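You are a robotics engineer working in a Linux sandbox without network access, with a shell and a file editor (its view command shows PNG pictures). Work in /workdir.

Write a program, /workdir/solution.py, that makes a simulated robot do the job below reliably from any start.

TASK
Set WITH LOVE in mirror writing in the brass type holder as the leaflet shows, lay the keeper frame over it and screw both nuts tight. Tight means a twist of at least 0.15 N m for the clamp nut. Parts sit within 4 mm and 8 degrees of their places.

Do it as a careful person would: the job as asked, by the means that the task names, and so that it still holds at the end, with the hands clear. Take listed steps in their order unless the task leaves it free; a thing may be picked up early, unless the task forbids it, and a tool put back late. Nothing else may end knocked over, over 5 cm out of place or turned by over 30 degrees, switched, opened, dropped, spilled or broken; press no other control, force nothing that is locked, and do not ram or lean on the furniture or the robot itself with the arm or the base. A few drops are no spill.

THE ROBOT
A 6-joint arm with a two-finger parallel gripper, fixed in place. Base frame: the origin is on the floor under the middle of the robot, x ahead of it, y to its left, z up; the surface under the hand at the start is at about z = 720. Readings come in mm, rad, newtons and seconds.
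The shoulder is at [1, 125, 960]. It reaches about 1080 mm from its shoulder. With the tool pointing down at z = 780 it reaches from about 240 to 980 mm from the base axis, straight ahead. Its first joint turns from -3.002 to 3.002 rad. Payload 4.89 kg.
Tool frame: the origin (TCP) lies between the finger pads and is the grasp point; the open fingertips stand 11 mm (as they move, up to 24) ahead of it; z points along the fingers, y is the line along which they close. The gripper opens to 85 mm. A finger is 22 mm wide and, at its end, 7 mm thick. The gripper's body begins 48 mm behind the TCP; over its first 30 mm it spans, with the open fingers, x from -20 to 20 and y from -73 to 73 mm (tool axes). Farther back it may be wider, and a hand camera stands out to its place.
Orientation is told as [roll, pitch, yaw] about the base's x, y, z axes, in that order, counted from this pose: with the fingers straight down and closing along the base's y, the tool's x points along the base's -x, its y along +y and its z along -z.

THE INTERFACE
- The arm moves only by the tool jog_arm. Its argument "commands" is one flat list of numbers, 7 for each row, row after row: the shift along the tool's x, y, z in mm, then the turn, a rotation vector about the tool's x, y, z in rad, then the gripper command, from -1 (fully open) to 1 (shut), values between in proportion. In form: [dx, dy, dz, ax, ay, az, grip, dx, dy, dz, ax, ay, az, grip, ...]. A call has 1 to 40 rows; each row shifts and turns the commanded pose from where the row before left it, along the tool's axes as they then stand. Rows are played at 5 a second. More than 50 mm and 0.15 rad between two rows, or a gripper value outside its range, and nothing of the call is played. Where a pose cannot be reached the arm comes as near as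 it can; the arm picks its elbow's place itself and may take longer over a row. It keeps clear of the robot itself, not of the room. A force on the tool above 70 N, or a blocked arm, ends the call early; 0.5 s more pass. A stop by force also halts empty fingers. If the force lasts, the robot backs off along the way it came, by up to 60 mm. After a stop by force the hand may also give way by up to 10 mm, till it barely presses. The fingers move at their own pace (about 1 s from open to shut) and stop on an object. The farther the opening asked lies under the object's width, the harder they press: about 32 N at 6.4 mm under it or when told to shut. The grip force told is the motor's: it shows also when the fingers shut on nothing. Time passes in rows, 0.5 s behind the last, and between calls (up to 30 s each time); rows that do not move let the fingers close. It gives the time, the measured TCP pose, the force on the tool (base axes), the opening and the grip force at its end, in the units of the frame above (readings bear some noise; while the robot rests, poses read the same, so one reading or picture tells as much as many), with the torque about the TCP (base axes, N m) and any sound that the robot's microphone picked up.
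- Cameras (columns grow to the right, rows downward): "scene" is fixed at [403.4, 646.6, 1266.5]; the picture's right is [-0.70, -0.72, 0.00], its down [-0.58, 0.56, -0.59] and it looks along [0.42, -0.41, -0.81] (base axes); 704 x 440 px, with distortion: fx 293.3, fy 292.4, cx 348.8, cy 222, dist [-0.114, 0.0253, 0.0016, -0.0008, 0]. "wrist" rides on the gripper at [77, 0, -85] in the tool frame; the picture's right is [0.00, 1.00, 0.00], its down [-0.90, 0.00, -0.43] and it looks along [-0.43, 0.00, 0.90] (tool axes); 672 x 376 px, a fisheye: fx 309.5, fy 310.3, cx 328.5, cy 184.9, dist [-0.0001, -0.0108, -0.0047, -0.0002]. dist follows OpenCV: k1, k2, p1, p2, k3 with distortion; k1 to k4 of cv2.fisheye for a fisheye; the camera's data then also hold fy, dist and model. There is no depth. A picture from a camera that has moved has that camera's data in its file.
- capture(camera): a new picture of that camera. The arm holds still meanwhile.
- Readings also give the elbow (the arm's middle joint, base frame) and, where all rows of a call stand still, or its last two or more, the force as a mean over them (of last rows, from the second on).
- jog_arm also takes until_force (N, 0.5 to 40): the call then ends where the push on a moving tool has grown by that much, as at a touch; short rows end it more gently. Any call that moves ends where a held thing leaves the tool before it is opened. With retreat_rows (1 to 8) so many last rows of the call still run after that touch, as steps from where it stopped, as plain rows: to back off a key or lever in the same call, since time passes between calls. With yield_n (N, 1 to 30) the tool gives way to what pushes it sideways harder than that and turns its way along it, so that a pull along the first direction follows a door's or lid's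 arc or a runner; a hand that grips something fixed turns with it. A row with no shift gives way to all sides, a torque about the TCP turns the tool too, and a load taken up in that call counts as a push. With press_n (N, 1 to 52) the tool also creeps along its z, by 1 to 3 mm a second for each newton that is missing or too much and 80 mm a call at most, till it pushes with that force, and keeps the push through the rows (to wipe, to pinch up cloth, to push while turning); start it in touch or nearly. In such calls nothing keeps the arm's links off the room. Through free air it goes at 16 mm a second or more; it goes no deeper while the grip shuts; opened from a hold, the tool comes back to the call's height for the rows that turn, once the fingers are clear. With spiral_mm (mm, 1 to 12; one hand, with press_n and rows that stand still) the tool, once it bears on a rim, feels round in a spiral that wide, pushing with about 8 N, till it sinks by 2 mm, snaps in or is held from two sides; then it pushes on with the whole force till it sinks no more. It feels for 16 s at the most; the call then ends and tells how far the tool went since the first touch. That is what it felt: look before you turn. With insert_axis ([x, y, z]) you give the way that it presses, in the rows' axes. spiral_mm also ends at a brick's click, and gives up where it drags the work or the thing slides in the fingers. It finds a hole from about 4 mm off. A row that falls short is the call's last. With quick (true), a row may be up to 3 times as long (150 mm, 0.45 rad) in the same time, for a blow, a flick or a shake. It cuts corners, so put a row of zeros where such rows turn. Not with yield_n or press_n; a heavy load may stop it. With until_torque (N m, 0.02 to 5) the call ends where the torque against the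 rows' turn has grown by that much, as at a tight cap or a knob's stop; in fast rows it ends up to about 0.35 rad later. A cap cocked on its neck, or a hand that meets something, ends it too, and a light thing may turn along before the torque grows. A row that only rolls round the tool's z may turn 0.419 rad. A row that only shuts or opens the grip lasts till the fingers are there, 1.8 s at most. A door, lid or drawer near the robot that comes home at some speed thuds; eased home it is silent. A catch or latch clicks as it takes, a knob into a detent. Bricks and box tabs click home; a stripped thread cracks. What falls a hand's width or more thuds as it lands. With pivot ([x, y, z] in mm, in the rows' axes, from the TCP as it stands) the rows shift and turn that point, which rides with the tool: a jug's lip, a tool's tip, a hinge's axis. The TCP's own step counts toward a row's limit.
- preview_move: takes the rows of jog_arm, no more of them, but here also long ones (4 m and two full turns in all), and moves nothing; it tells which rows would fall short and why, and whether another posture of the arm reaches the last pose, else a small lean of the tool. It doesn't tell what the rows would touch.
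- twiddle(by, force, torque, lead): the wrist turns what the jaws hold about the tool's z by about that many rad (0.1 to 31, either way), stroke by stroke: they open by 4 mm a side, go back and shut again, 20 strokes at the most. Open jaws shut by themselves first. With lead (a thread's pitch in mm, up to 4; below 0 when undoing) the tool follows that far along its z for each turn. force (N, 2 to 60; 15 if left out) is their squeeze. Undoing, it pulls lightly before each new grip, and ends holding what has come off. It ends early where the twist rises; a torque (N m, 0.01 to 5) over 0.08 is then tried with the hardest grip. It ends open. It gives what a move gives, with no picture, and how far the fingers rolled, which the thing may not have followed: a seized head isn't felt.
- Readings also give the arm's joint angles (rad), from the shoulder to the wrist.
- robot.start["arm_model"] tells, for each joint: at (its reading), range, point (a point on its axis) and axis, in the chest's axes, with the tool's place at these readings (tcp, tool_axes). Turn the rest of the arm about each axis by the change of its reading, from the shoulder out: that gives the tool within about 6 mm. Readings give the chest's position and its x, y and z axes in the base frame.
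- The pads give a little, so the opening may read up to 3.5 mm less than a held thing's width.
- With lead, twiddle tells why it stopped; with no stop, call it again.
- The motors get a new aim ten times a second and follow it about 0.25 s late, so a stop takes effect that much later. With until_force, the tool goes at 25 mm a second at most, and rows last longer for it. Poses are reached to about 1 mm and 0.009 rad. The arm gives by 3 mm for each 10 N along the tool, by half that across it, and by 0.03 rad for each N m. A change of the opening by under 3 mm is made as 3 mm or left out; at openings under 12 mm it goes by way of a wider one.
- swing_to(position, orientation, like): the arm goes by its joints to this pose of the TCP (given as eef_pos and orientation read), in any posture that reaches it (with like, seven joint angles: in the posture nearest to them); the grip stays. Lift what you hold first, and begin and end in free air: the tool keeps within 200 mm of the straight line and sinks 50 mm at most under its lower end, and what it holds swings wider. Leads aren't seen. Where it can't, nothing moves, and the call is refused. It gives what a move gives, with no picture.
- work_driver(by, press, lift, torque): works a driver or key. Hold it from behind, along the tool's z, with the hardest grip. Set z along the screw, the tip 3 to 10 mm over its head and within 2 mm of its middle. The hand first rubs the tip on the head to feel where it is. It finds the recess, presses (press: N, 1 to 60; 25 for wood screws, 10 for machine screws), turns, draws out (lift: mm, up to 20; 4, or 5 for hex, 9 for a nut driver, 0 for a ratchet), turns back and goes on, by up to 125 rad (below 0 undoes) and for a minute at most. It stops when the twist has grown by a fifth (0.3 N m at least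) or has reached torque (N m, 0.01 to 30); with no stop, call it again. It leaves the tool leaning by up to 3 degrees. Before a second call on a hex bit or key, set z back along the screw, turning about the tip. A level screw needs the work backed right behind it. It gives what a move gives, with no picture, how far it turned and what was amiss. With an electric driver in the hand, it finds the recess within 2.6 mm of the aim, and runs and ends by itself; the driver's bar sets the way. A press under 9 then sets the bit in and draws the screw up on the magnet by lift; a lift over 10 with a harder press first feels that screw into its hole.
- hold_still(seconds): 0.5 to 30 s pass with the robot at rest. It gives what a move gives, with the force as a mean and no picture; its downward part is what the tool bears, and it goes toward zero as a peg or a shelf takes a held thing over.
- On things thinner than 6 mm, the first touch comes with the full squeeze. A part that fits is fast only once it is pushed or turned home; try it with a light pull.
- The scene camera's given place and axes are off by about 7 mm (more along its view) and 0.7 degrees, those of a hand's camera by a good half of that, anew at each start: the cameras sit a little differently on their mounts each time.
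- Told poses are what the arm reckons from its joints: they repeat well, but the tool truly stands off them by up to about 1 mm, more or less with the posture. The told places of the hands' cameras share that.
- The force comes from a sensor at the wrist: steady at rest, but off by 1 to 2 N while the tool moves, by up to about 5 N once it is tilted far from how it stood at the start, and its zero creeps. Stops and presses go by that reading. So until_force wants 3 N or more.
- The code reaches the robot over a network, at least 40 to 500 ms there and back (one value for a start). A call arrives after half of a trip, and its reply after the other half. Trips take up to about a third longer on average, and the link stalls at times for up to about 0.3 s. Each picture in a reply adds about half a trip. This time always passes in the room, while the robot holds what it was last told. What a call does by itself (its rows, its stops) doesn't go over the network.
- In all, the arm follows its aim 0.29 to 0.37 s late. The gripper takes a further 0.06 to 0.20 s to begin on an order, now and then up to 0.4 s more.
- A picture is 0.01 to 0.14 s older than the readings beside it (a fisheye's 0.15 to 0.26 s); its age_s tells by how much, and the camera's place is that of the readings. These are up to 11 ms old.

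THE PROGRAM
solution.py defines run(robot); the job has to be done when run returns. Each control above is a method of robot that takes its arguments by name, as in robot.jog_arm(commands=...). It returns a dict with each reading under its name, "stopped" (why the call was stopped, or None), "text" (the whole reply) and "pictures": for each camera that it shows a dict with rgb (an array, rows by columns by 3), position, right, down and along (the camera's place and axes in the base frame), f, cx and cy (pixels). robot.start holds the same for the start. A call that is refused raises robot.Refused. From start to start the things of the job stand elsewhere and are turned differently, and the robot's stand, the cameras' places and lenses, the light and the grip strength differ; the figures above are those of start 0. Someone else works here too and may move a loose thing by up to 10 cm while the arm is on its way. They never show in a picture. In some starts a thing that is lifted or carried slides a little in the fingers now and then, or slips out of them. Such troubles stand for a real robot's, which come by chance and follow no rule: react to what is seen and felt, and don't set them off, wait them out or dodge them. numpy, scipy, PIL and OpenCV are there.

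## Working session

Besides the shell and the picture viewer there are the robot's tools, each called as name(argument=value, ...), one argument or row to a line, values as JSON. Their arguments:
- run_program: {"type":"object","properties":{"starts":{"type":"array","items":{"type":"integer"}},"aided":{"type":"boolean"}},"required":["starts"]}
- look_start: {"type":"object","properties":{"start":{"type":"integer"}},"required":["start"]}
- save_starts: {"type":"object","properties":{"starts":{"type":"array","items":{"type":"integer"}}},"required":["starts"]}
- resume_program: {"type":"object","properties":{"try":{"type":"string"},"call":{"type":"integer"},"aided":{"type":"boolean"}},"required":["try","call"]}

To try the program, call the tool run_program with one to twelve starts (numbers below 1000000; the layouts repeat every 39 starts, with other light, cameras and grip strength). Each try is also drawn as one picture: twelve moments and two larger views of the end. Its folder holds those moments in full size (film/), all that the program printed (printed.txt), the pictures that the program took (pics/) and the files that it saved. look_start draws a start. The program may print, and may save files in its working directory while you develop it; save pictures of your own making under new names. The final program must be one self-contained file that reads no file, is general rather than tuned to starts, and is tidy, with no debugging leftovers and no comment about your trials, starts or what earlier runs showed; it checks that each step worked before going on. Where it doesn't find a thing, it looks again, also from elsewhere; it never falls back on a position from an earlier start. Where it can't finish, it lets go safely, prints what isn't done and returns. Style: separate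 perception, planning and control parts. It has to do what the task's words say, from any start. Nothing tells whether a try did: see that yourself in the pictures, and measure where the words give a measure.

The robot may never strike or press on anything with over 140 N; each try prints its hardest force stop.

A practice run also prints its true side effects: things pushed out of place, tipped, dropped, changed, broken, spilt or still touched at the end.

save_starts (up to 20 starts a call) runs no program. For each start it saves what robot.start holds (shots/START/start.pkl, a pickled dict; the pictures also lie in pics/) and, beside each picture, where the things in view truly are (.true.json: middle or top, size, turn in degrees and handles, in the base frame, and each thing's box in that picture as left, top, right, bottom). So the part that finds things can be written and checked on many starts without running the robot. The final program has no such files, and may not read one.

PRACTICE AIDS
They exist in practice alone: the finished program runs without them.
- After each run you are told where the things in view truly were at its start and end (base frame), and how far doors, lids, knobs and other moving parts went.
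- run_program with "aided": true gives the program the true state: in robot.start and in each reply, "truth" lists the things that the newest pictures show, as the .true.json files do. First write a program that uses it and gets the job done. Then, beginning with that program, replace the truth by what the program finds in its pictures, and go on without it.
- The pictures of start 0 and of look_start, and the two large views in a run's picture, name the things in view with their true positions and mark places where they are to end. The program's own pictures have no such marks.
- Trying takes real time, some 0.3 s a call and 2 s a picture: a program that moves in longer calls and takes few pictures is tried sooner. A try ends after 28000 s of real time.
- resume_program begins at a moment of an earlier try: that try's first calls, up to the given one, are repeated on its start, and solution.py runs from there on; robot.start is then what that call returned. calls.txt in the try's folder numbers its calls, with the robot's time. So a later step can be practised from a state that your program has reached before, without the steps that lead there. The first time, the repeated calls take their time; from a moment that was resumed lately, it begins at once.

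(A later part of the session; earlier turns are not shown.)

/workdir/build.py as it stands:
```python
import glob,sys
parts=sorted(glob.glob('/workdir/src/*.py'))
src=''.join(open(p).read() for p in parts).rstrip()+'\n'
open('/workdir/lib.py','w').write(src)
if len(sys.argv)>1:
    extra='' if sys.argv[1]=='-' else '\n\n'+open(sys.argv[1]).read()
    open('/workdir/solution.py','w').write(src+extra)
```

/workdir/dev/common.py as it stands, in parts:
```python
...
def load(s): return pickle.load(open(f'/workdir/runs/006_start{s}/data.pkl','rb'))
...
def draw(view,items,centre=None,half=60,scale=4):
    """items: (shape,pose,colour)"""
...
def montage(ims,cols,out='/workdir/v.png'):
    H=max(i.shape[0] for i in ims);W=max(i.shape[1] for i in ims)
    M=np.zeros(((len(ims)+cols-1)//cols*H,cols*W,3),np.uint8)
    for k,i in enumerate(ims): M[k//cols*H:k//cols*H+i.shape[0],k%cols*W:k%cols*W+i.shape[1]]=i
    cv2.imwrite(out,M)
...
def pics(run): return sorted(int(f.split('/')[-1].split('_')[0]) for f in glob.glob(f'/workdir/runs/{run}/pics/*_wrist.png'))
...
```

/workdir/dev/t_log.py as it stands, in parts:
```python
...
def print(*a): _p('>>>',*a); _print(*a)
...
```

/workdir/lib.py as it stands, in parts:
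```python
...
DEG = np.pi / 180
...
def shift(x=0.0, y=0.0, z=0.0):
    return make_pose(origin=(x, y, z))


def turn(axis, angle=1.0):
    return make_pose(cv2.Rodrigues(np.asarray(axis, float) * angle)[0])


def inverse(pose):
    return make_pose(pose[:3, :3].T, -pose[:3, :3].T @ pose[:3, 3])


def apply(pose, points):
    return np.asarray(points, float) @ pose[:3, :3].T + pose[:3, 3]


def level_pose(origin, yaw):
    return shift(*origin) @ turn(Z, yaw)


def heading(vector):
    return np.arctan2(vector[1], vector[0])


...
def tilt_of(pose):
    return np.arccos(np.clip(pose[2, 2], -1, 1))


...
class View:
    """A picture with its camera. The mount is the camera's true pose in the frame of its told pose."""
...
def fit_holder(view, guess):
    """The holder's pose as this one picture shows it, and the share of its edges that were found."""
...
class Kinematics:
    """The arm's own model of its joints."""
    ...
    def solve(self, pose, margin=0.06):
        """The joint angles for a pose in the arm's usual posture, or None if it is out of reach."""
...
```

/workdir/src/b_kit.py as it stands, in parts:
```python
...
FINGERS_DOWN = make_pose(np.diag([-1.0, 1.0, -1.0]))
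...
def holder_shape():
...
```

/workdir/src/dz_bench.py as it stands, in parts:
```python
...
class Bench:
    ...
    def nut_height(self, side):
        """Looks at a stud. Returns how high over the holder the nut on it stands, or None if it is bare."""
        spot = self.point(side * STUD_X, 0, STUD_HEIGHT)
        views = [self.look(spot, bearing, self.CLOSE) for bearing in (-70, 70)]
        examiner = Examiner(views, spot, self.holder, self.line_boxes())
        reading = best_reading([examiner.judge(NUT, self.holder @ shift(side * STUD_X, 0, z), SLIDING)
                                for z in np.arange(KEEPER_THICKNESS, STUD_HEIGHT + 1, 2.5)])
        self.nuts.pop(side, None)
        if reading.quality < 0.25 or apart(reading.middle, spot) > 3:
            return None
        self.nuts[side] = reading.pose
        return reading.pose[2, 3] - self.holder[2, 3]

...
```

```bash
cd /workdir; cut -c1-230 runs/022_start0/full.txt
```

```text
[5 911s]   survey K(-201,-75)0.78 | N(-151,-10)0.62 | nut(190,70)0.47 | nut(-190,69)0.73
[10 922s]   stud 1 None 'nut' at [86.   0.2 12.1] yaw 0 T0 q-0.63 s0.15 l1.00
[15 932s]   examine [190.2  69.2] 'nut' at [190.2  69.2   5.5] yaw 45 T0 q0.50 s0.70 l0.73
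[15 932s]   take 'nut' lean 0 open 34 span 21.6
[21 943s]     feel False [190.3  69.7  29.2] left 0.5 w 33.9
[23 946s]   took w 20.7 F 32
[25 952s]     held d [ 0.  -0.   1.2] rot [-0.  0.  0.] sup 0.70 ['TRUE', array([ 0.1, -0.1, -0.1]), 0]
[28 958s]     feel True [86.6 -0.5 42.4] left 2.6 w 20.7
[35 969s]   stud 1 10.480636105976032 'nut' at [86.3 -0.6 17.5] yaw -0 T0 q0.37 s0.59 l1.00
[40 981s]     feel False [86.6 -0.7 41.5] left 0.9 w 27.7
[210 1279s]   twist 0.287, F 32 [85.8 -0.1 35.7]
[217 1291s]   stud 1 4.999341787343951 'nut' at [86.1 -0.6 12. ] yaw -0 T0 q0.30 s0.65 l1.00
[222 1303s]   stud -1 None 'nut' at [-86.   -0.3  10.1] yaw -0 T0 q-0.62 s0.22 l1.00
[227 1313s]   examine [-190.1   69.5] 'nut' at [-190.1   69.5    5.9] yaw 45 T0 q0.61 s0.71 l0.83
[227 1313s]   take 'nut' lean 0 open 34 span 21.6
[232 1323s]     feel False [-190.4   69.5   29.4] left 0.4 w 34.4
[234 1326s]   took w 20.7 F 32
[236 1332s]     held d [0.  0.1 1.9] rot [0. 0. 0.] sup 0.69 ['TRUE', array([ 0.2, -0.3,  0.5]), 0]
[238 1336s]     feel True [-85.5  -0.5  42.6] left 2.3 w 20.7
[245 1348s]   stud -1 10.782038798007079 'nut' at [-86.2  -0.4  17.8] yaw -0 T0 q0.45 s0.60 l1.00
[250 1360s]     feel False [-86.2  -0.   41.2] left 0.7 w 27.7
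[420 1659s]   twist 0.307, F 32 [-86.4  -0.1  36. ]
[427 1672s]   stud -1 5.181177928785587 'nut' at [-86.3  -0.1  12.2] yaw -0 T0 q0.36 s0.64 l1.00
[430 1676s] cpu 8
```

View /workdir/runs/022_start0/film.png

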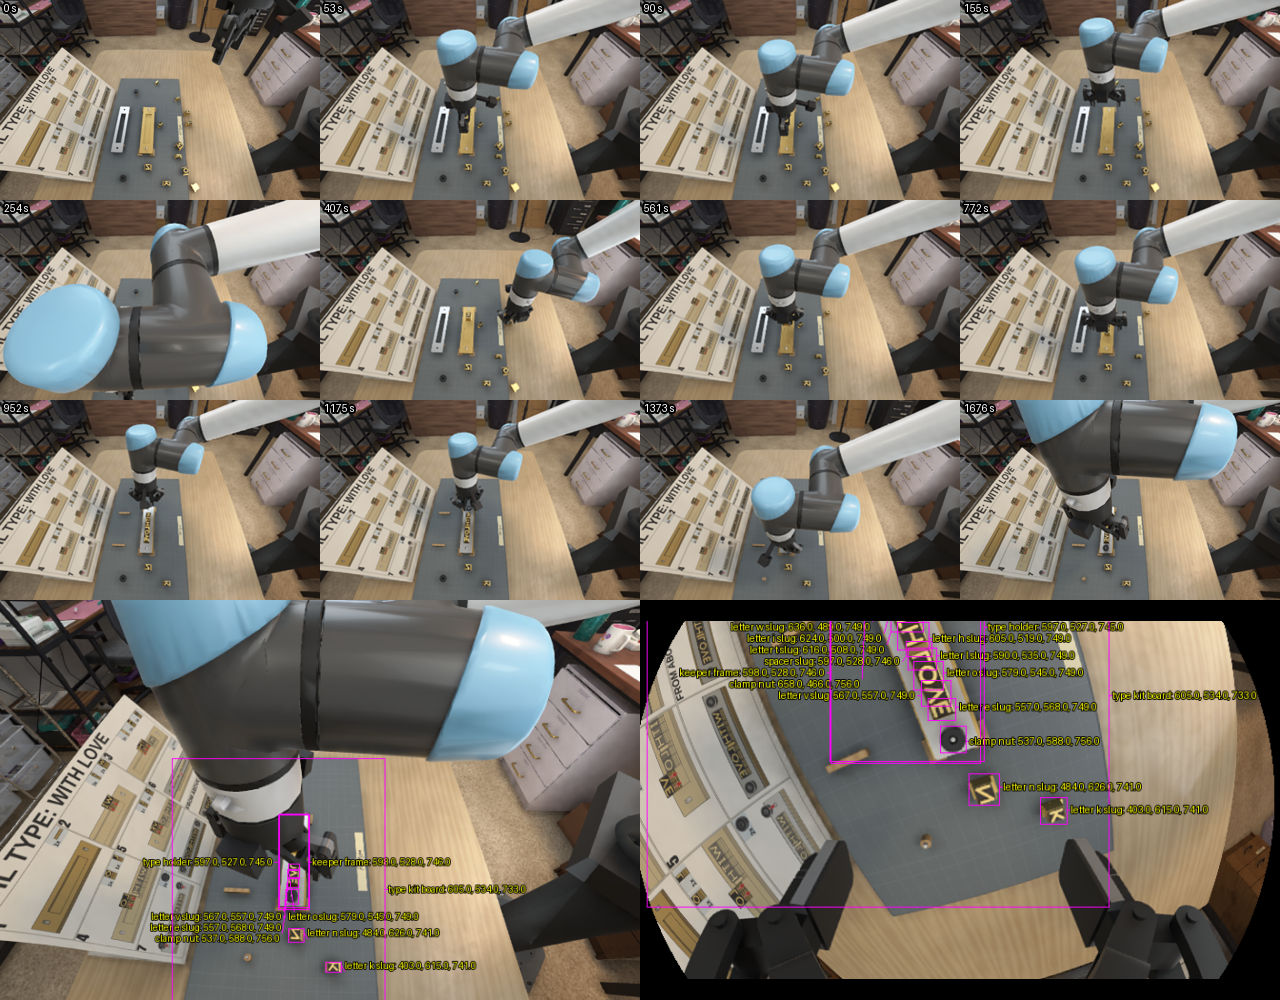

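```bash
cd /workdir && sed -i 's/if reading.quality < 0.25 or apart(reading.middle, spot) > 3:/if reading.quality < 0 or apart(reading.middle, spot) > 3:/' src/dz_bench.py && python3 build.py dev/t_log.py && cat > dev/rep.py <<'EOF'
import sys,glob,re
for pat in sys.argv[1:]:
  for d in sorted(glob.glob(f'/workdir/runs/{pat}*')):
    try: L=open(d+'/full.txt').read().splitlines()
    except OSError: print(d,'no log'); continue
    print('==',d.split('/')[-1],L[-1])
    feels=0
    for i,l in enumerate(L):
        if any(k in l for k in ('>>>','twist','pushed','TEXT','SOUND','seen z')) or ('take' in l and 'lean 0' not in l and 'keeper' not in l): print('  ',l[:170].replace('a move was cut short (stopped in row','(row').replace('; the commanded pose is now the measured one',''))
EOF
```

```text
(no output)
```

run_program(
  starts=[5,6,13,18,21,23],
  aided=true,
)

```text
start 5: the program ran to its end; ended at 540 s after 369 calls; force stops 0; side effects: none; picture: runs/023_start5/film.png
truly, at the start (base frame, mm): letter w slug middle [701.0, 449.0, 741.0], turned 148.0 degrees; letter i slug middle [702.0, 310.0, 732.0], turned -36.0 degrees; letter t slug middle [732.0, 418.0, 741.0], turned -97.0 degrees; letter h slug middle [525.0, 725.0, 741.0], turned -69.0 degrees; spacer slug middle [824.0, 322.0, 738.0], turned -89.0 degrees; letter l slug middle [583.0, 474.0, 741.0], turned 96.0 degrees; letter o slug middle [532.0, 542.0, 741.0], turned -16.0 degrees; letter v slug middle [817.0, 417.0, 741.0], turned -132.0 degrees; letter e slug middle [655.0, 510.0, 741.0], turned 110.0 degrees; keeper frame middle [817.0, 605.0, 742.0], turned -45.0 degrees; clamp nut middle [654.0, 711.0, 749.0], turned -45.0 degrees; clamp nut middle [923.0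, 442.0, 749.0], turned -45.0 degrees
truly, at the end (base frame, mm): letter w slug middle [701.0, 449.0, 741.0], turned 148.0 degrees; letter i slug middle [702.0, 310.0, 732.0], turned -36.0 degrees; letter t slug middle [732.0, 418.0, 741.0], turned -97.0 degrees; letter h slug middle [525.0, 725.0, 741.0], turned -69.0 degrees; spacer slug middle [824.0, 322.0, 738.0], turned -89.0 degrees; letter l slug middle [583.0, 474.0, 741.0], turned 96.0 degrees; letter o slug middle [532.0, 542.0, 741.0], turned -16.0 degrees; letter v slug middle [817.0, 417.0, 741.0], turned -132.0 degrees; letter e slug middle [655.0, 510.0, 741.0], turned 110.0 degrees; keeper frame middle [817.0, 605.0, 742.0], turned -45.0 degrees; clamp nut middle [654.0, 711.0, 749.0], turned -45.0 degrees; clamp nut middle [923.0, 442.0, 749.0], turned -45.0 degrees; type holder middle [739.0, 527.0, 745.0], turned -45.0 degrees; type kit board middle [746.0, 534.0, 733.0], turned -45.0 degrees; letter n slug middle [626.0, 626.0, 741.0], turned -45.0 degrees; foil type leaflet middle [935.0, 723.0, 853.0], turned -45.0 degrees
Could not yet look over the bench: the keeper frame is not to be seen.
Could not yet look over the bench: the keeper frame is not to be seen.
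Could not yet look over the bench: the keeper frame is not to be seen.
Could not yet look over the bench: a move was cut short (out of reach).
Could not yet look over the bench: the keeper frame is not to be seen.
Could not yet look over the bench: the keeper frame is not to be seen.
Could not yet look over the bench: the keeper frame is not to be seen.
Could not yet look over the bench: the keeper frame is not to be seen.
Not done: look over the bench; set the letter W; set the letter I; set the letter T; set the letter H; set the spacer; set the letter L; set the letter O; set the letter V; set the letter E; lay the keeper frame on; screw the first nut tight; screw the second nut tight

start 6: the program ran to its end; ended at 1575 s after 788 calls; force stops 0; side effects: none; picture: runs/023_start6/film.png
truly, at the start (base frame, mm): letter w slug middle [738.0, 157.0, 737.0], turned 172.0 degrees; letter i slug middle [641.0, 311.0, 741.0], turned 37.0 degrees; letter t slug middle [496.0, 449.0, 741.0], turned 177.0 degrees; letter h slug middle [447.0, 615.0, 731.0], turned -150.0 degrees; spacer slug middle [888.0, 222.0, 738.0], turned 105.0 degrees; letter l slug middle [546.0, 546.0, 741.0], turned 22.0 degrees; letter o slug middle [626.0, 423.0, 741.0], turned -150.0 degrees; letter v slug middle [765.0, 195.0, 741.0], turned 155.0 degrees; letter e slug middle [880.0, 148.0, 731.0], turned 111.0 degrees; keeper frame middle [781.0, 499.0, 742.0], turned -45.0 degrees; clamp nut middle [618.0, 605.0, 749.0], turned -45.0 degrees; clamp nut middle [887.0, 336.0, 749.0], turned -45.0 degrees; letter k slug middle [509.0, 509.0, 741.0], turned -45.0 degrees; letter n slug middle [590.0, 520.0, 741.0], turned -45.0 degrees; type holder middle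 [703.0, 421.0, 745.0], turned -45.0 degrees
truly, at the end (base frame, mm): letter w slug middle [742.0, 382.0, 749.0], turned -45.0 degrees; letter i slug middle [730.0, 393.0, 749.0], turned 135.0 degrees; letter t slug middle [722.0, 402.0, 749.0], turned -45.0 degrees; letter h slug middle [711.0, 412.0, 749.0], turned -45.0 degrees; spacer slug middle [703.0, 421.0, 746.0], turned 135.0 degrees; letter l slug middle [696.0, 428.0, 749.0], turned -45.0 degrees; letter o slug middle [685.0, 438.0, 749.0], turned 135.0 degrees; letter v slug middle [673.0, 450.0, 749.0], turned -45.0 degrees; letter e slug middle [663.0, 460.0, 749.0], turned -45.0 degrees; keeper frame middle [704.0, 420.0, 746.0], turned -45.0 degrees; clamp nut middle [643.0, 481.0, 756.0], turned 87.0 degrees; clamp nut middle [764.0, 359.0, 756.0], turned 89.0 degrees; letter n slug middle [590.0, 520.0, 741.0], turned -45.0 degrees; type holder middle [703.0, 420.0, 745.0], turned -45.0 degrees; type kit board middle [710.0, 428.0, 733.0], turned -45.0 degrees; letter k slug middle [509.0, 509.0, 741.0], turned -45.0 degrees
Done.

start 13: the program ran to its end; ended at 734 s after 353 calls; force stops 0; side effects: none; picture: runs/023_start13/film.png
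truly, at the start (base frame, mm): letter w slug middle [688.0, 313.0, 741.0], turned 54.0 degrees; letter i slug middle [614.0, 337.0, 731.0], turned 55.0 degrees; letter t slug middle [722.0, 359.0, 741.0], turned -174.0 degrees; letter h slug middle [468.0, 704.0, 731.0], turned 48.0 degrees; spacer slug middle [782.0, 252.0, 738.0], turned -25.0 degrees; letter l slug middle [471.0, 494.0, 736.0], turned 123.0 degrees; letter o slug middle [634.0, 434.0, 741.0], turned 81.0 degrees; letter v slug middle [829.0, 174.0, 736.0], turned -109.0 degrees; letter e slug middle [742.0, 219.0, 731.0], turned -122.0 degrees; keeper frame middle [781.0, 569.0, 742.0], turned -45.0 degrees; clamp nut middle [619.0, 675.0, 749.0], turned -45.0 degrees; clamp nut middle [887.0, 407.0, 749.0], turned -45.0 degrees; letter k slug middle [509.0, 580.0, 741.0], turned -45.0 degrees; type holder middle [704.0, 491.0, 745.0], turned -45.0 degrees; letter n slug middle [590.0, 590.0, 741.0], turned -45.0 degrees; type kit board middle [711.0, 499.0, 733.0], turned -45.0 degrees
truly, at the end (base frame, mm): letter w slug middle [742.0, 453.0, 749.0], turned -45.0 degrees; letter i slug middle [731.0, 464.0, 749.0], turned -45.0 degrees; letter t slug middle [723.0, 472.0, 749.0], turned -45.0 degrees; letter h slug middle [712.0, 483.0, 749.0], turned 135.0 degrees; spacer slug middle [703.0, 492.0, 746.0], turned 135.0 degrees; letter l slug middle [697.0, 499.0, 749.0], turned -45.0 degrees; letter o slug middle [686.0, 509.0, 749.0], turned 135.0 degrees; letter v slug middle [674.0, 521.0, 749.0], turned -45.0 degrees; letter e slug middle [664.0, 531.0, 749.0], turned -45.0 degrees; keeper frame middle [781.0, 569.0, 742.0], turned -45.0 degrees; clamp nut middle [619.0, 675.0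, 749.0], turned -45.0 degrees; clamp nut middle [887.0, 407.0, 749.0], turned -45.0 degrees; type holder middle [704.0, 491.0, 745.0], turned -45.0 degrees; type kit board middle [711.0, 499.0, 733.0], turned -45.0 degrees; foil type leaflet middle [924.0, 669.0, 853.0], turned -45.0 degrees; letter n slug middle [590.0, 590.0, 741.0], turned -45.0 degrees
Could not yet lay the keeper frame on: there is no room to take it.
Could not yet lay the keeper frame on: there is no room to take it.
Could not yet lay the keeper frame on: there is no room to take it.
Could not yet lay the keeper frame on: there is no room to take it.
Could not yet lay the keeper frame on: there is no room to take it.
Could not yet lay the keeper frame on: there is no room to take it.
Could not yet lay the keeper frame on: there is no room to take it.
Could not yet lay the keeper frame on: there is no room to take it.
Traceback (most recent call last):
  File "solution.py", line 1928, in run
    try: job.run()
         ~~~~~~~^^
  File "solution.py", line 1549, in run
    self.withdraw()
    ~~~~~~~~~~~~~^^
  File "solution.py", line 1689, in withdraw
    self.arm.move(raised(self.arm.aim, self.arm.clear_height + 120))
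    ~~~~~~~~~~~~~^^^^^^^^^^^^^^^^^^^^^^^^^^^^^^^^^^^^^^^^^^^^^^^^^^^
  File "solution.py", line 1465, in move
    raise Trouble(f"a move was cut short ({stopped or 'out of reach'})")
<run_path>.Trouble: a move was cut short (out of reach)

start 18: the program ran to its end; ended at 1674 s after 1011 calls; force stops 0; side effects: none; picture: runs/023_start18/film.png
truly, at the start (base frame, mm): letter w slug middle [468.0, 345.0, 731.0], turned 3.0 degrees; letter i slug middle [611.0, 323.0, 741.0], turned -102.0 degrees; letter t slug middle [520.0, 411.0, 741.0], turned -113.0 degrees; letter h slug middle [585.0, 280.0, 741.0], turned -81.0 degrees; spacer slug middle [636.0, 234.0, 738.0], turned -158.0 degrees; letter l slug middle [481.0, 453.0, 741.0], turned -34.0 degrees; letter o slug middle [320.0, 633.0, 732.0], turned -145.0 degrees; letter v slug middle [706.0, 157.0, 741.0], turned 142.0 degrees; letter e slug middle [761.0, 212.0, 741.0], turned 162.0 degrees; keeper frame middle [675.0, 534.0, 742.0], turned -45.0 degrees; clamp nut middle [512.0, 640.0, 749.0], turned -45.0 degrees; clamp nut middle [781.0, 372.0, 749.0], turned -45.0 degrees; letter k slug middle [403.0, 545.0, 741.0], turned -45.0 degrees; letter n slug middle [484.0, 555.0, 741.0], turned -45.0 degrees; type holder middle [597.0, 456.0, 745.0], turned -45.0 degrees; type kit board middle [604.0, 463.0, 733.0], turned -45.0 degrees
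truly, at the end (base frame, mm): letter w slug middle [636.0, 418.0, 749.0], turned -45.0 degrees; letter i slug middle [624.0, 429.0, 749.0], turned 135.0 degrees; letter t slug middle [616.0, 437.0, 749.0], turned -45.0 degrees; letter h slug middle [605.0, 448.0, 749.0], turned 135.0 degrees; spacer slug middle [597.0, 457.0, 746.0], turned 135.0 degrees; letter l slug middle [590.0, 463.0, 749.0], turned -45.0 degrees; letter o slug middle [580.0, 474.0, 749.0], turned -45.0 degrees; letter v slug middle [568.0, 486.0, 749.0], turned -45.0 degrees; letter e slug middle [558.0, 497.0, 749.0], turned -45.0 degrees; keeper frame middle [598.0, 456.0, 746.0], turned -45.0 degrees; clamp nut middle [537.0, 517.0, 756.0], turned 88.0 degrees; clamp nut middle [658.0, 395.0, 756.0], turned 88.0 degrees; letter n slug middle [484.0, 555.0, 741.0], turned -45.0 degrees; type holder middle [598.0, 456.0, 745.0], turned -45.0 degrees; type kit board middle [604.0, 463.0, 733.0], turned -45.0 degrees; letter k slug middle [403.0, 545.0, 741.0], turned -45.0 degrees
Done.

start 21: the program ran to its end; ended at 1645 s after 759 calls; force stops 0; side effects: none; picture: runs/023_start21/film.png
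truly, at the start (base frame, mm): letter w slug middle [617.0, 276.0, 737.0], turned 105.0 degrees; letter i slug middle [394.0, 556.0, 741.0], turned -3.0 degrees; letter t slug middle [336.0, 689.0, 741.0], turned -57.0 degrees; letter h slug middle [250.0, 716.0, 732.0], turned 38.0 degrees; spacer slug middle [573.0, 371.0, 738.0], turned -98.0 degrees; letter l slug middle [457.0, 559.0, 741.0], turned 51.0 degrees; letter o slug middle [465.0, 474.0, 741.0], turned 107.0 degrees; letter v slug middle [586.0, 450.0, 741.0], turned 5.0 degrees; letter e slug middle [514.0, 441.0, 741.0], turned 29.0 degrees; keeper frame middle [640.0, 640.0, 742.0], turned -45.0 degrees; clamp nut middle [746.0, 477.0, 749.0], turned -45.0 degrees; letter k slug middle [368.0, 651.0, 741.0], turned -45.0 degrees; letter n slug middle [449.0, 661.0, 741.0], turned -45.0 degrees; type holder middle [562.0, 562.0, 745.0], turned -45.0 degrees
truly, at the end (base frame, mm): letter w slug middle [601.0, 524.0, 749.0], turned -45.0 degrees; letter i slug middle [589.0, 535.0, 749.0], turned -45.0 degrees; letter t slug middle [582.0, 543.0, 749.0], turned -45.0 degrees; letter h slug middle [570.0, 554.0, 749.0], turned 135.0 degrees; spacer slug middle [562.0, 562.0, 746.0], turned 135.0 degrees; letter l slug middle [555.0, 569.0, 749.0], turned -45.0 degrees; letter o slug middle [544.0, 580.0, 749.0], turned -45.0 degrees; letter v slug middle [533.0, 592.0, 749.0], turned -45.0 degrees; letter e slug middle [522.0, 602.0, 749.0], turned -45.0 degrees; keeper frame middle [563.0, 562.0, 746.0], turned -45.0 degrees; clamp nut middle [502.0, 623.0, 756.0], turned 85.0 degrees; clamp nut middle [623.0, 501.0, 756.0], turned 87.0 degrees; letter n slug middle [449.0, 661.0, 741.0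], turned -45.0 degrees; type holder middle [563.0, 562.0, 745.0], turned -45.0 degrees; type kit board middle [569.0, 569.0, 733.0], turned -45.0 degrees; letter k slug middle [368.0, 651.0, 741.0], turned -45.0 degrees
Done.

start 23: the program ran to its end; ended at 44 s after 27 calls; force stops 0; side effects: none; picture: runs/023_start23/film.png
truly, at the start (base frame, mm): letter w slug middle [505.0, 389.0, 741.0], turned 87.0 degrees; letter i slug middle [540.0, 429.0, 741.0], turned 145.0 degrees; letter t slug middle [305.0, 505.0, 727.0], turned -136.0 degrees; letter h slug middle [405.0, 415.0, 736.0], turned -25.0 degrees; spacer slug middle [714.0, 263.0, 738.0], turned 86.0 degrees; letter l slug middle [490.0, 330.0, 731.0], turned 110.0 degrees; letter o slug middle [279.0, 597.0, 732.0], turned 30.0 degrees; letter v slug middle [595.0, 275.0, 741.0], turned -101.0 degrees; letter e slug middle [603.0, 339.0, 741.0], turned 3.0 degrees; keeper frame middle [675.0, 534.0, 742.0], turned -45.0 degrees; clamp nut middle [513.0, 640.0, 749.0], turned -45.0 degrees; clamp nut middle [781.0, 371.0, 749.0], turned -45.0 degrees; letter k slug middle [403.0, 544.0, 741.0], turned -45.0 degrees; letter n slug middle [484.0, 555.0, 741.0], turned -45.0 degrees; type holder middle [598.0, 456.0, 745.0], turned -45.0 degrees
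truly, at the end (base frame, mm): letter w slug middle [505.0, 389.0, 741.0], turned 87.0 degrees; letter i slug middle [540.0, 429.0, 741.0], turned 145.0 degrees; letter t slug middle [305.0, 505.0, 727.0], turned -136.0 degrees; letter h slug middle [405.0, 415.0, 736.0], turned -25.0 degrees; spacer slug middle [714.0, 263.0, 738.0], turned 86.0 degrees; letter l slug middle [490.0, 330.0, 731.0], turned 110.0 degrees; letter o slug middle [279.0, 597.0, 732.0], turned 30.0 degrees; letter v slug middle [595.0, 275.0, 741.0], turned -101.0 degrees; letter e slug middle [603.0, 339.0, 741.0], turned 3.0 degrees; keeper frame middle [675.0, 534.0, 742.0], turned -45.0 degrees; clamp nut middle [513.0, 640.0, 749.0], turned -45.0 degrees; clamp nut middle [781.0, 371.0, 749.0], turned -45.0 degrees
Could not yet measure the holder: a move was cut short (out of reach).
Could not yet measure the holder: a move was cut short (out of reach).
Could not yet measure the holder: a move was cut short (out of reach).
Could not yet measure the holder: a move was cut short (out of reach).
Could not yet measure the holder: a move was cut short (out of reach).
Could not yet measure the holder: a move was cut short (out of reach).
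Could not yet measure the holder: a move was cut short (out of reach).
Could not yet measure the holder: a move was cut short (out of reach).
Traceback (most recent call last):
  File "solution.py", line 1928, in run
    try: job.run()
         ~~~~~~~^^
  File "solution.py", line 1549, in run
    self.withdraw()
    ~~~~~~~~~~~~~^^
  File "solution.py", line 1689, in withdraw
    self.arm.move(raised(self.arm.aim, self.arm.clear_height + 120))
    ~~~~~~~~~~~~~^^^^^^^^^^^^^^^^^^^^^^^^^^^^^^^^^^^^^^^^^^^^^^^^^^^
  File "solution.py", line 1465, in move
    raise Trouble(f"a move was cut short ({stopped or 'out of reach'})")
<run_path>.Trouble: a move was cut short (out of reach)
```

```bash
cd /workdir; python3 dev/rep.py 023 | cut -c1-200 | head -90; echo; cut -c1-420 runs/023_start23/full.txt | head -8
```

```text
== 023_start13 [353 734s] cpu 100
   [21 44s] seen z 743.0 felt 743.2
   [195 441s]   take 'L' lean 31 open 32 span 20.0
   [249 553s]   take 'V' lean 25 open 32 span 20.0
   [299 650s] >>> Could not yet lay the keeper frame on: there is no room to take it.
   [306 660s] >>> Could not yet lay the keeper frame on: there is no room to take it.
   [313 671s] >>> Could not yet lay the keeper frame on: there is no room to take it.
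   [320 682s] >>> Could not yet lay the keeper frame on: there is no room to take it.
   [327 693s] >>> Could not yet lay the keeper frame on: there is no room to take it.
   [334 704s] >>> Could not yet lay the keeper frame on: there is no room to take it.
   [341 715s] >>> Could not yet lay the keeper frame on: there is no room to take it.
   [348 727s] >>> Could not yet lay the keeper frame on: there is no room to take it.
   [353 734s] TEXT t: 734.2 | eef_pos: [777.9, 559.8, 886.5] | orientation: [-0.003, -0.002, 1.407] | ft_force: [-0.4, 0.3, 0.4] | moment: [-0.06, -0.05, 0.0] | grip_width: 
   [353 734s] >>> Traceback (most recent call last):
== 023_start18 [1011 1674s] cpu 79
   [21 41s] seen z 743.0 felt 743.8
   [64 149s]   take 'W' lean 36 open 32.0 span 20.0
   [235 488s]   take 'O' lean 54 open 30.0 span 18.0
   [558 1059s]   twist 0.033, F 22 [85.8 -0.1 36. ]
   [581 1084s]   twist 0.100, F 22 [85.8 -0.1 35.8]
   [604 1109s]   twist 0.130, F 22 [85.8 -0.2 35.7]
   [627 1132s]   twist 0.140, F 22 [86.  -0.4 35.5]
   [650 1157s]   twist 0.173, F 22 [86.2 -0.2 36. ]
   [673 1181s]   twist 0.177, F 22 [85.6 -0.4 35.6]
   [696 1205s]   twist 0.183, F 22 [86.3 -0.5 36.2]
   [909 1566s]   twist 0.133, F 22 [-85.7   0.3  36.7]
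   [932 1589s]   twist 0.127, F 22 [-86.3   0.2  35.7]
   [955 1612s]   twist 0.127, F 22 [-86.1   0.1  35.7]
   [978 1636s]   twist 0.160, F 22 [-86.4   0.3  35.7]
   [1001 1659s]   twist 0.193, F 22 [-86.1   0.1  36.5]
   [1011 1674s] >>> Done.
== 023_start21 [759 1645s] cpu 79
   [21 50s] seen z 743.0 felt 743.5
   [64 178s]   take 'W' lean 22 open 32 span 20.0
   [145 357s]   take 'H' lean 54 open 29.0 span 17.0
   [537 1196s]   twist 0.273, F 28 [85.8  0.2 35.7]
   [749 1626s]   twist 0.307, F 28 [-86.1   0.1  36.4]
   [759 1645s] >>> Done.
== 023_start23 [27 44s] cpu 11
   [1 4s] TEXT t: 3.8 | eef_pos: [220.8, 242.3, 1050.9] | orientation: [0.0, -0.002, 0.726] | ft_force: [0.2, -0.2, 0.0] | moment: [0.02, 0.03, -0.02] | grip_width: 85.2 | g
   [1 4s] >>> Could not yet measure the holder: a move was cut short (out of reach).
   [4 9s] TEXT t: 8.8 | eef_pos: [221.0, 242.4, 1050.9] | orientation: [0.0, -0.002, 0.724] | ft_force: [0.3, 0.0, -0.1] | moment: [0.01, 0.05, -0.01] | grip_width: 85.2 | g
   [4 9s] >>> Could not yet measure the holder: a move was cut short (out of reach).
   [7 14s] TEXT t: 13.6 | eef_pos: [221.1, 242.5, 1050.9] | orientation: [-0.004, 0.007, 0.724] | ft_force: [-0.1, 0.0, 0.2] | moment: [-0.01, -0.01, -0.01] | grip_width: 85
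   [7 14s] >>> Could not yet measure the holder: a move was cut short (out of reach).
   [10 18s] TEXT t: 18.5 | eef_pos: [217.3, 240.3, 1050.7] | orientation: [0.002, -0.002, 0.752] | ft_force: [-0.5, -0.2, -0.3] | moment: [0.02, -0.06, -0.01] | grip_width: 
   [10 18s] >>> Could not yet measure the holder: a move was cut short (out of reach).
   [13 23s] TEXT t: 23.4 | eef_pos: [217.3, 240.2, 1050.7] | orientation: [0.002, -0.002, 0.751] | ft_force: [-0.4, -0.3, -0.3] | moment: [0.04, -0.04, 0.0] | grip_width: 85
   [13 23s] >>> Could not yet measure the holder: a move was cut short (out of reach).
   [16 28s] TEXT t: 28.3 | eef_pos: [217.3, 240.2, 1050.7] | orientation: [0.002, -0.002, 0.75] | ft_force: [-0.7, 0.0, -0.2] | moment: [0.02, -0.08, 0.0] | grip_width: 85.2
   [16 28s] >>> Could not yet measure the holder: a move was cut short (out of reach).
   [19 33s] TEXT t: 33.4 | eef_pos: [217.3, 240.2, 1050.7] | orientation: [0.002, -0.002, 0.75] | ft_force: [-0.3, -0.5, 0.1] | moment: [0.06, -0.03, 0.0] | grip_width: 85.2
   [19 33s] >>> Could not yet measure the holder: a move was cut short (out of reach).
   [22 38s] TEXT t: 38.4 | eef_pos: [217.3, 240.2, 1050.7] | orientation: [0.002, -0.002, 0.751] | ft_force: [-0.5, -0.1, -0.1] | moment: [0.01, -0.05, 0.0] | grip_width: 85
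   [22 38s] >>> Could not yet measure the holder: a move was cut short (out of reach).
   [27 44s] TEXT t: 44.1 | eef_pos: [217.3, 240.2, 1050.7] | orientation: [0.002, -0.002, 0.75] | ft_force: [-0.5, -0.3, -0.1] | moment: [0.04, -0.06, -0.01] | grip_width: 8
   [27 44s] >>> Traceback (most recent call last):
== 023_start5 [369 540s] cpu 60
   [21 44s] seen z 743.0 felt 744.2
   [63 104s] >>> Could not yet look over the bench: the keeper frame is not to be seen.
   [107 166s] >>> Could not yet look over the bench: the keeper frame is not to be seen.
   [151 230s] >>> Could not yet look over the bench: the keeper frame is not to be seen.
   [188 283s] >>> Could not yet look over the bench: a move was cut short (out of reach).
   [232 344s] >>> Could not yet look over the bench: the keeper frame is not to be seen.
   [276 408s] >>> Could not yet look over the bench: the keeper frame is not to be seen.
   [320 470s] >>> Could not yet look over the bench: the keeper frame is not to be seen.
   [364 534s] >>> Could not yet look over the bench: the keeper frame is not to be seen.
   [369 540s] >>> Not done: look over the bench; set the letter W; set the letter I; set the letter T; set the letter H; set the spacer; set the letter L; set the letter O; 
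== 023_start6 [788 1575s] cpu 76
   [21 46s] seen z 743.0 felt 743.2
   [56 141s]   take 'W' lean 23 open 32 span 20.0
   [509 1044s]   twist 0.117, F 24 [86.4 -0.2 36.4]
   [522 1062s]   twist 0.277, F 24 [85.7 -0.  35.8]
   [754 1527s]   twist 0.167, F 24 [-86.    0.2  36.6]
   [778 1557s]   twist 0.223, F 24 [-86.2   0.3  36.6]
   [788 1575s] >>> Done.

[1 4s] TEXT t: 3.8 | eef_pos: [220.8, 242.3, 1050.9] | orientation: [0.0, -0.002, 0.726] | ft_force: [0.2, -0.2, 0.0] | moment: [0.02, 0.03, -0.02] | grip_width: 85.2 | gripper_force: 0.0 | joint angles: [0.504, -0.581, 0.0, 2.21, 1.628, 1.569, -0.222] | elbow: [-147.8, -107.0, 1314.9] | out of reach, approached as far as the arm can: row 8 (row 8: the arm would meet the robot's body; short by 21.0 mm and 0.122 rad) 
[1 4s] >>> Could not yet measure the holder: a move was cut short (out of reach).
[4 9s] TEXT t: 8.8 | eef_pos: [221.0, 242.4, 1050.9] | orientation: [0.0, -0.002, 0.724] | ft_force: [0.3, 0.0, -0.1] | moment: [0.01, 0.05, -0.01] | grip_width: 85.2 | gripper_force: 0.1 | joint angles: [0.504, -0.581, 0.0, 2.21, 1.628, 1.569, -0.22] | elbow: [-147.8, -107.0, 1314.9] | out of reach, approached as far as the arm can: row 2 (row 2: the arm would meet the robot's body; short by 24.0 mm and 0.14 rad) | 
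[4 9s] >>> Could not yet measure the holder: a move was cut short (out of reach).
[7 14s] TEXT t: 13.6 | eef_pos: [221.1, 242.5, 1050.9] | orientation: [-0.004, 0.007, 0.724] | ft_force: [-0.1, 0.0, 0.2] | moment: [-0.01, -0.01, -0.01] | grip_width: 85.2 | gripper_force: 0.1 | joint angles: [0.51, -0.574, 0.0, 2.204, 1.625, 1.576, -0.215] | elbow: [-145.0, -106.9, 1317.1] | out of reach, approached as far as the arm can: row 2 (row 2: the arm would meet the robot's body; short by 24.0 mm and 0.14 
[7 14s] >>> Could not yet measure the holder: a move was cut short (out of reach).
[10 18s] TEXT t: 18.5 | eef_pos: [217.3, 240.3, 1050.7] | orientation: [0.002, -0.002, 0.752] | ft_force: [-0.5, -0.2, -0.3] | moment: [0.02, -0.06, -0.01] | grip_width: 85.2 | gripper_force: 0.0 | joint angles: [0.506, -0.593, 0.0, 2.215, 1.621, 1.569, -0.246] | elbow: [-152.1, -109.0, 1312.1] | out of reach, approached as far as the arm can: row 2 (row 2: the arm would meet the robot's body; short by 20.0 mm and 0.
[10 18s] >>> Could not yet measure the holder: a move was cut short (out of reach).
```

```bash
cd /workdir && cat > dev/c_reach.py <<'EOF'
from common import *
import json
def truth(s):
    out={}
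    for f in glob.glob(f'/workdir/shots/{s}/pics/*.true.json'):
        j=json.load(open(f)); T=j['things'] if isinstance(j,dict) else j
        for t in T: out.setdefault(t['name'],t)
    return out
def holder_of(s):
    T=truth(s)
    if 'type holder' in T: c=T['type holder']; return level_pose([*c['centre'][:2],743],c['yaw']*DEG)
    c=T['keeper frame']; return level_pose([*c['centre'][:2],743],c['yaw']*DEG)@shift(0,-110)
if __name__=='__main__':
  for s in list(range(39))+[44,83,122]:
    st=pickle.load(open(f'/workdir/shots/{s}/start.pkl','rb')); K=Kinematics(st); H=holder_of(s)
    def top(x,y):
        z=0
        while z<300 and K.solve(H@shift(x,y,z+5)@FINGERS_DOWN,0.02) is not None: z+=5
        return z
    print(s,'chest',np.round(K.chest[:3,3]),'H',np.round(H[:2,3]),'keeper',top(0,110),'nuts',top(190,70),top(-190,70),'studs',top(86,0),top(-86,0),'corners',top(290,-140),top(-290,-140),top(290,160))
EOF
cd dev && python3 c_reach.py; cut -c1-200 ../runs/023_start5/full.txt | sed -n 1,22p
```

```text
0 chest [ -0.  -0. 960.] H [598. 527.] keeper 290 nuts 300 300 studs 300 300 corners 300 300 0
1 chest [  0.   0. 960.] H [562. 421.] keeper 300 nuts 300 300 studs 300 300 corners 300 300 235
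2 chest [  0.  -0. 960.] H [527. 527.] keeper 300 nuts 300 300 studs 300 300 corners 300 300 185
3 chest [  0.   0. 960.] H [597. 456.] keeper 300 nuts 300 300 studs 300 300 corners 300 300 0
4 chest [  0.   0. 960.] H [703. 491.] keeper 85 nuts 65 255 studs 300 300 corners 300 300 0
5 chest [ -0.   0. 960.] H [739. 527.] keeper 0 nuts 0 0 studs 260 300 corners 300 300 0
6 chest [  0.   0. 960.] H [703. 421.] keeper 255 nuts 205 300 studs 300 300 corners 300 300 0
7 chest [ -0.  -0. 960.] H [668. 456.] keeper 275 nuts 260 300 studs 300 300 corners 300 300 0
8 chest [  0.   0. 960.] H [739. 456.] keeper 0 nuts 0 265 studs 300 300 corners 300 300 0
9 chest [ -0.   0. 960.] H [491. 491.] keeper 300 nuts 300 300 studs 300 300 corners 300 300 300
10 chest [  0.   0. 960.] H [633. 491.] keeper 285 nuts 300 300 studs 300 300 corners 300 300 0
11 chest [  0.  -0. 960.] H [527. 527.] keeper 300 nuts 300 300 studs 300 300 corners 300 300 190
12 chest [  0.  -0. 960.] H [633. 421.] keeper 300 nuts 300 300 studs 300 300 corners 300 300 0
13 chest [  0.  -0. 960.] H [704. 491.] keeper 85 nuts 60 255 studs 300 300 corners 300 300 0
14 chest [ -0.   0. 960.] H [668. 385.] keeper 300 nuts 300 300 studs 300 300 corners 300 300 0
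15 chest [ -0.   0. 960.] H [668. 527.] keeper 110 nuts 150 240 studs 300 300 corners 300 300 0
16 chest [  0.  -0. 960.] H [703. 421.] keeper 255 nuts 210 300 studs 300 300 corners 300 300 0
17 chest [ -0.  -0. 960.] H [598. 385.] keeper 300 nuts 300 300 studs 300 300 corners 300 300 160
18 chest [ -0.   0. 960.] H [597. 456.] keeper 300 nuts 300 300 studs 300 300 corners 300 300 0
19 chest [ -0.  -0. 960.] H [527. 456.] keeper 300 nuts 300 300 studs 300 300 corners 300 300 285
20 chest [ -0.   0. 960.] H [598. 456.] keeper 300 nuts 300 300 studs 300 300 corners 300 300 0
21 chest [  0.   0. 960.] H [562. 562.] keeper 290 nuts 300 300 studs 300 300 corners 300 300 0
22 chest [ -0.  -0. 960.] H [562. 421.] keeper 300 nuts 300 300 studs 300 300 corners 300 300 235
23 chest [ -0.   0. 960.] H [598. 456.] keeper 300 nuts 300 300 studs 300 300 corners 300 300 0
24 chest [  0.   0. 960.] H [632. 492.] keeper 285 nuts 300 300 studs 300 300 corners 300 300 0
25 chest [ -0.   0. 960.] H [632. 562.] keeper 125 nuts 200 210 studs 300 300 corners 300 300 0
26 chest [ -0.   0. 960.] H [527. 456.] keeper 300 nuts 300 300 studs 300 300 corners 300 300 280
27 chest [  0.  -0. 960.] H [703. 491.] keeper 85 nuts 60 255 studs 300 300 corners 300 300 0
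28 chest [  0.  -0. 960.] H [526. 456.] keeper 300 nuts 300 300 studs 300 300 corners 300 300 285
29 chest [  0.   0. 960.] H [739. 527.] keeper 0 nuts 0 0 studs 260 300 corners 300 300 0
30 chest [ -0.  -0. 960.] H [597. 456.] keeper 300 nuts 300 300 studs 300 300 corners 300 300 0
31 chest [  0.   0. 960.] H [562. 562.] keeper 290 nuts 300 300 studs 300 300 corners 300 300 0
32 chest [  0.  -0. 960.] H [597. 456.] keeper 300 nuts 300 300 studs 300 300 corners 300 300 0
33 chest [ -0.  -0. 960.] H [597. 385.] keeper 300 nuts 300 300 studs 300 300 corners 300 300 165
34 chest [ -0.  -0. 960.] H [668. 456.] keeper 275 nuts 260 300 studs 300 300 corners 300 300 0
35 chest [ -0.  -0. 960.] H [562. 562.] keeper 290 nuts 300 300 studs 300 300 corners 300 300 0
36 chest [  0.   0. 960.] H [632. 492.] keeper 285 nuts 300 300 studs 300 300 corners 300 300 0
37 chest [ -0.  -0. 960.] H [668. 527.] keeper 105 nuts 150 235 studs 300 300 corners 300 300 0
38 chest [ -0.   0. 960.] H [633. 421.] keeper 300 nuts 300 300 studs 300 300 corners 300 300 0
44 chest [ -0.   0. 960.] H [739. 527.] keeper 0 nuts 0 0 studs 260 300 corners 300 300 0
83 chest [  0.   0. 960.] H [738. 527.] keeper 0 nuts 0 0 studs 260 300 corners 300 300 0
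122 chest [  0.  -0. 960.] H [739. 527.] keeper 0 nuts 0 0 studs 260 300 corners 300 300 0
[2 5s] holder rough [740.9 522.3 743. ] -45.5
[19 41s]     feel True [-1.   0.1 19.2] left 21.2 w 0.0
[21 44s] seen z 743.0 felt 744.2
[21 44s] holder [739.  526.3 744.1] -45.05 mount [18.1  9.8  9.3] [ 14.9 -81.6 -47.2]
[25 50s]     keeperfit [  1.6 110.8   0.6] T0.1 sup 0.41
[31 58s]     keeperfit [  7.1 114.6  -7.1] T0.6 sup 0.37
[37 67s]     keeperfit [  6.6 136.3 -22. ] T0.1 sup 0.28
[43 75s]     keeperfit [  6.5 115.5  -7.1] T1.1 sup 0.43
[49 83s]     keeperfit [-45.3  71.9  10.5] T0.2 sup 0.32
[55 92s]     keeperfit [93.3 27.4 -5.2] T0.2 sup 0.26
[61 101s]     keeperfit [-321.7   18.     3.8] T0.5 sup 0.19
[63 104s] >>> Could not yet look over the bench: the keeper frame is not to be seen.
[69 112s]     keeperfit [  7.1 114.2  -5.8] T0.5 sup 0.37
[75 120s]     keeperfit [  6.2 116.   -9.5] T0.4 sup 0.39
[81 128s]     keeperfit [-30.  150.5 -20.4] T0.2 sup 0.27
[87 137s]     keeperfit [  7.  115.2  -7.5] T1.1 sup 0.44
[93 145s]     keeperfit [-42.4  72.8   9.1] T0.4 sup 0.32
[99 154s]     keeperfit [90.  29.5 -6. ] T0.2 sup 0.24
[105 163s]     keeperfit [-314.6   24.4    4.6] T0.3 sup 0.20
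[107 166s] >>> Could not yet look over the bench: the keeper frame is not to be seen.
[113 174s]     keeperfit [  1.  110.9   0.4] T0.4 sup 0.42
[119 182s]     keeperfit [  6.9 114.7  -7.5] T1.0 sup 0.39
```

```bash
cd /workdir && cat > dev/c_tmp.py <<'EOF'
from c_reach import *
for s in (5,8,13,15,29):
    st=pickle.load(open(f'/workdir/shots/{s}/start.pkl','rb')); K=Kinematics(st); H=holder_of(s)
    def lean(x,y,z):
        for a in np.arange(0,30,0.5):
            if K.solve(H@shift(x,y,z)@turn(X,a*DEG)@FINGERS_DOWN@shift(z=-23),0.03) is not None: return a
    print(s,'keeper',[lean(x,110,z) for x in (0,-40) for z in (-4,20,45)],'nuts',[lean(x,70,z) for x in (190,-190) for z in (5,45)])
run='023_start5'; P=pics(run)
ims=[np.clip(View(pic(run,n)).rgb[...,::-1],0,255).astype(np.uint8) for n in P[2:10]]
montage([cv2.resize(i,None,fx=0.75,fy=0.75,interpolation=cv2.INTER_AREA) for i in ims],3)
EOF
cd dev && python3 c_tmp.py
```

```text
5 keeper [np.float64(10.0), np.float64(10.5), np.float64(11.0), np.float64(9.0), np.float64(9.5), np.float64(10.0)] nuts [np.float64(11.0), np.float64(11.5), np.float64(0.5), np.float64(1.5)]
8 keeper [np.float64(0.5), np.float64(1.0), np.float64(1.5), np.float64(0.0), np.float64(0.0), np.float64(0.0)] nuts [np.float64(4.0), np.float64(4.5), np.float64(0.0), np.float64(0.0)]
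13 keeper [np.float64(0.0), np.float64(0.0), np.float64(0.0), np.float64(0.0), np.float64(0.0), np.float64(0.0)] nuts [np.float64(0.0), np.float64(0.5), np.float64(0.0), np.float64(0.0)]
15 keeper [np.float64(0.0), np.float64(0.0), np.float64(0.0), np.float64(0.0), np.float64(0.0), np.float64(0.0)] nuts [np.float64(0.0), np.float64(0.0), np.float64(0.0), np.float64(0.0)]
29 keeper [np.float64(10.0), np.float64(10.5), np.float64(11.0), np.float64(9.5), np.float64(9.5), np.float64(10.0)] nuts [np.float64(11.0), np.float64(11.5), np.float64(1.0), np.float64(1.5)]
```

View /workdir/v.png

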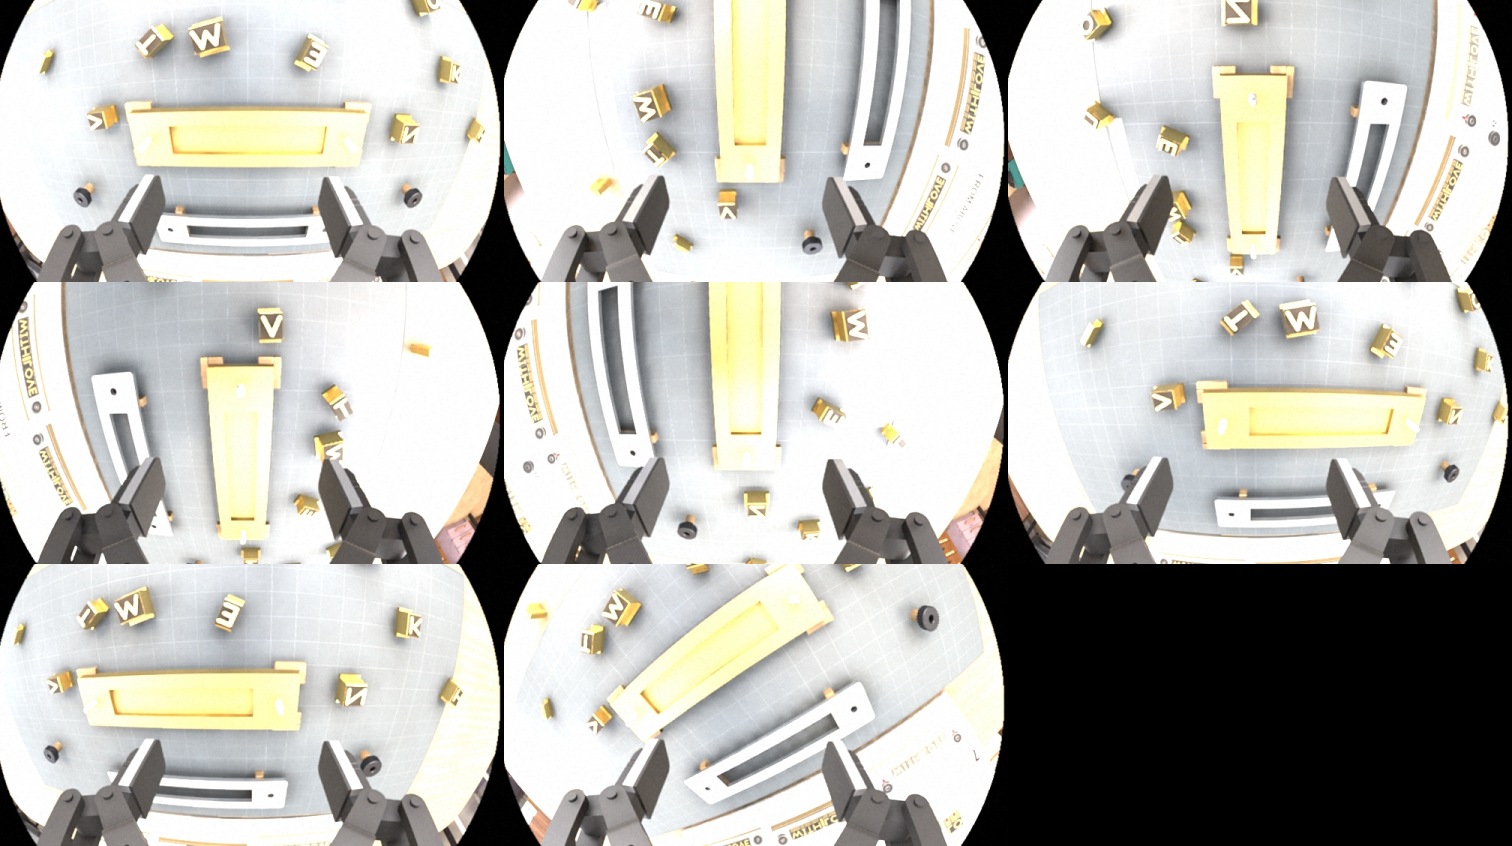

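```bash
cd /workdir && cat > dev/c_tmp.py <<'EOF'
from c_reach import *
run='023_start5'; P=pics(run)
H0=level_pose([740.9,522.3,743],-45.5*DEG)
V=[View(pic(run,n),None,85) for n in P[2:9]]
fits=[fit_holder(v,H0) for v in V]
for p,s in fits: print(p[:3,3],heading(p[:3,0])/DEG,tilt_of(p)/DEG,s)
montage([draw(v,[(holder_shape(),p,(0,0,255))],None,scale=1)[::1,::1] for v,(p,s) in zip(V,fits)][:6],2)
for v in V: print(apply(inverse(H0),v.eye))
EOF
cd dev && python3 c_tmp.py
```

```text
[757.18 488.49 744.67] -45.703505807132814 0.1825036895456088 0.4742008149623871
[695.13 567.39 747.53] -45.408644983906676 0.03789097892656873 0.6050481796264648
[731.93 529.15 747.74] -45.439613408448324 0.4192416790229628 0.7318572998046875
[744.75 525.08 748.31] -45.56384220773558 0.11239856244903891 0.8156161904335022
[789.37 478.01 746.73] -45.55527835814719 0.24375467116753324 0.6267206072807312
[736.16 520.43 747.6 ] -45.711243331216956 0.7456605701958189 0.5235611200332642
[756.95 488.44 743.77] -45.74255467215856 0.27493474831052067 0.5076417326927185
[ -0.2  -82.38 171.5 ]
[-27.43  -0.24 171.6 ]
[-137.25   -0.42  172.3 ]
[136.33   0.06 172.  ]
[ 26.24  -0.27 172.  ]
[ 59.76 -82.14 171.8 ]
[-60.81 -81.99 172.1 ]
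```

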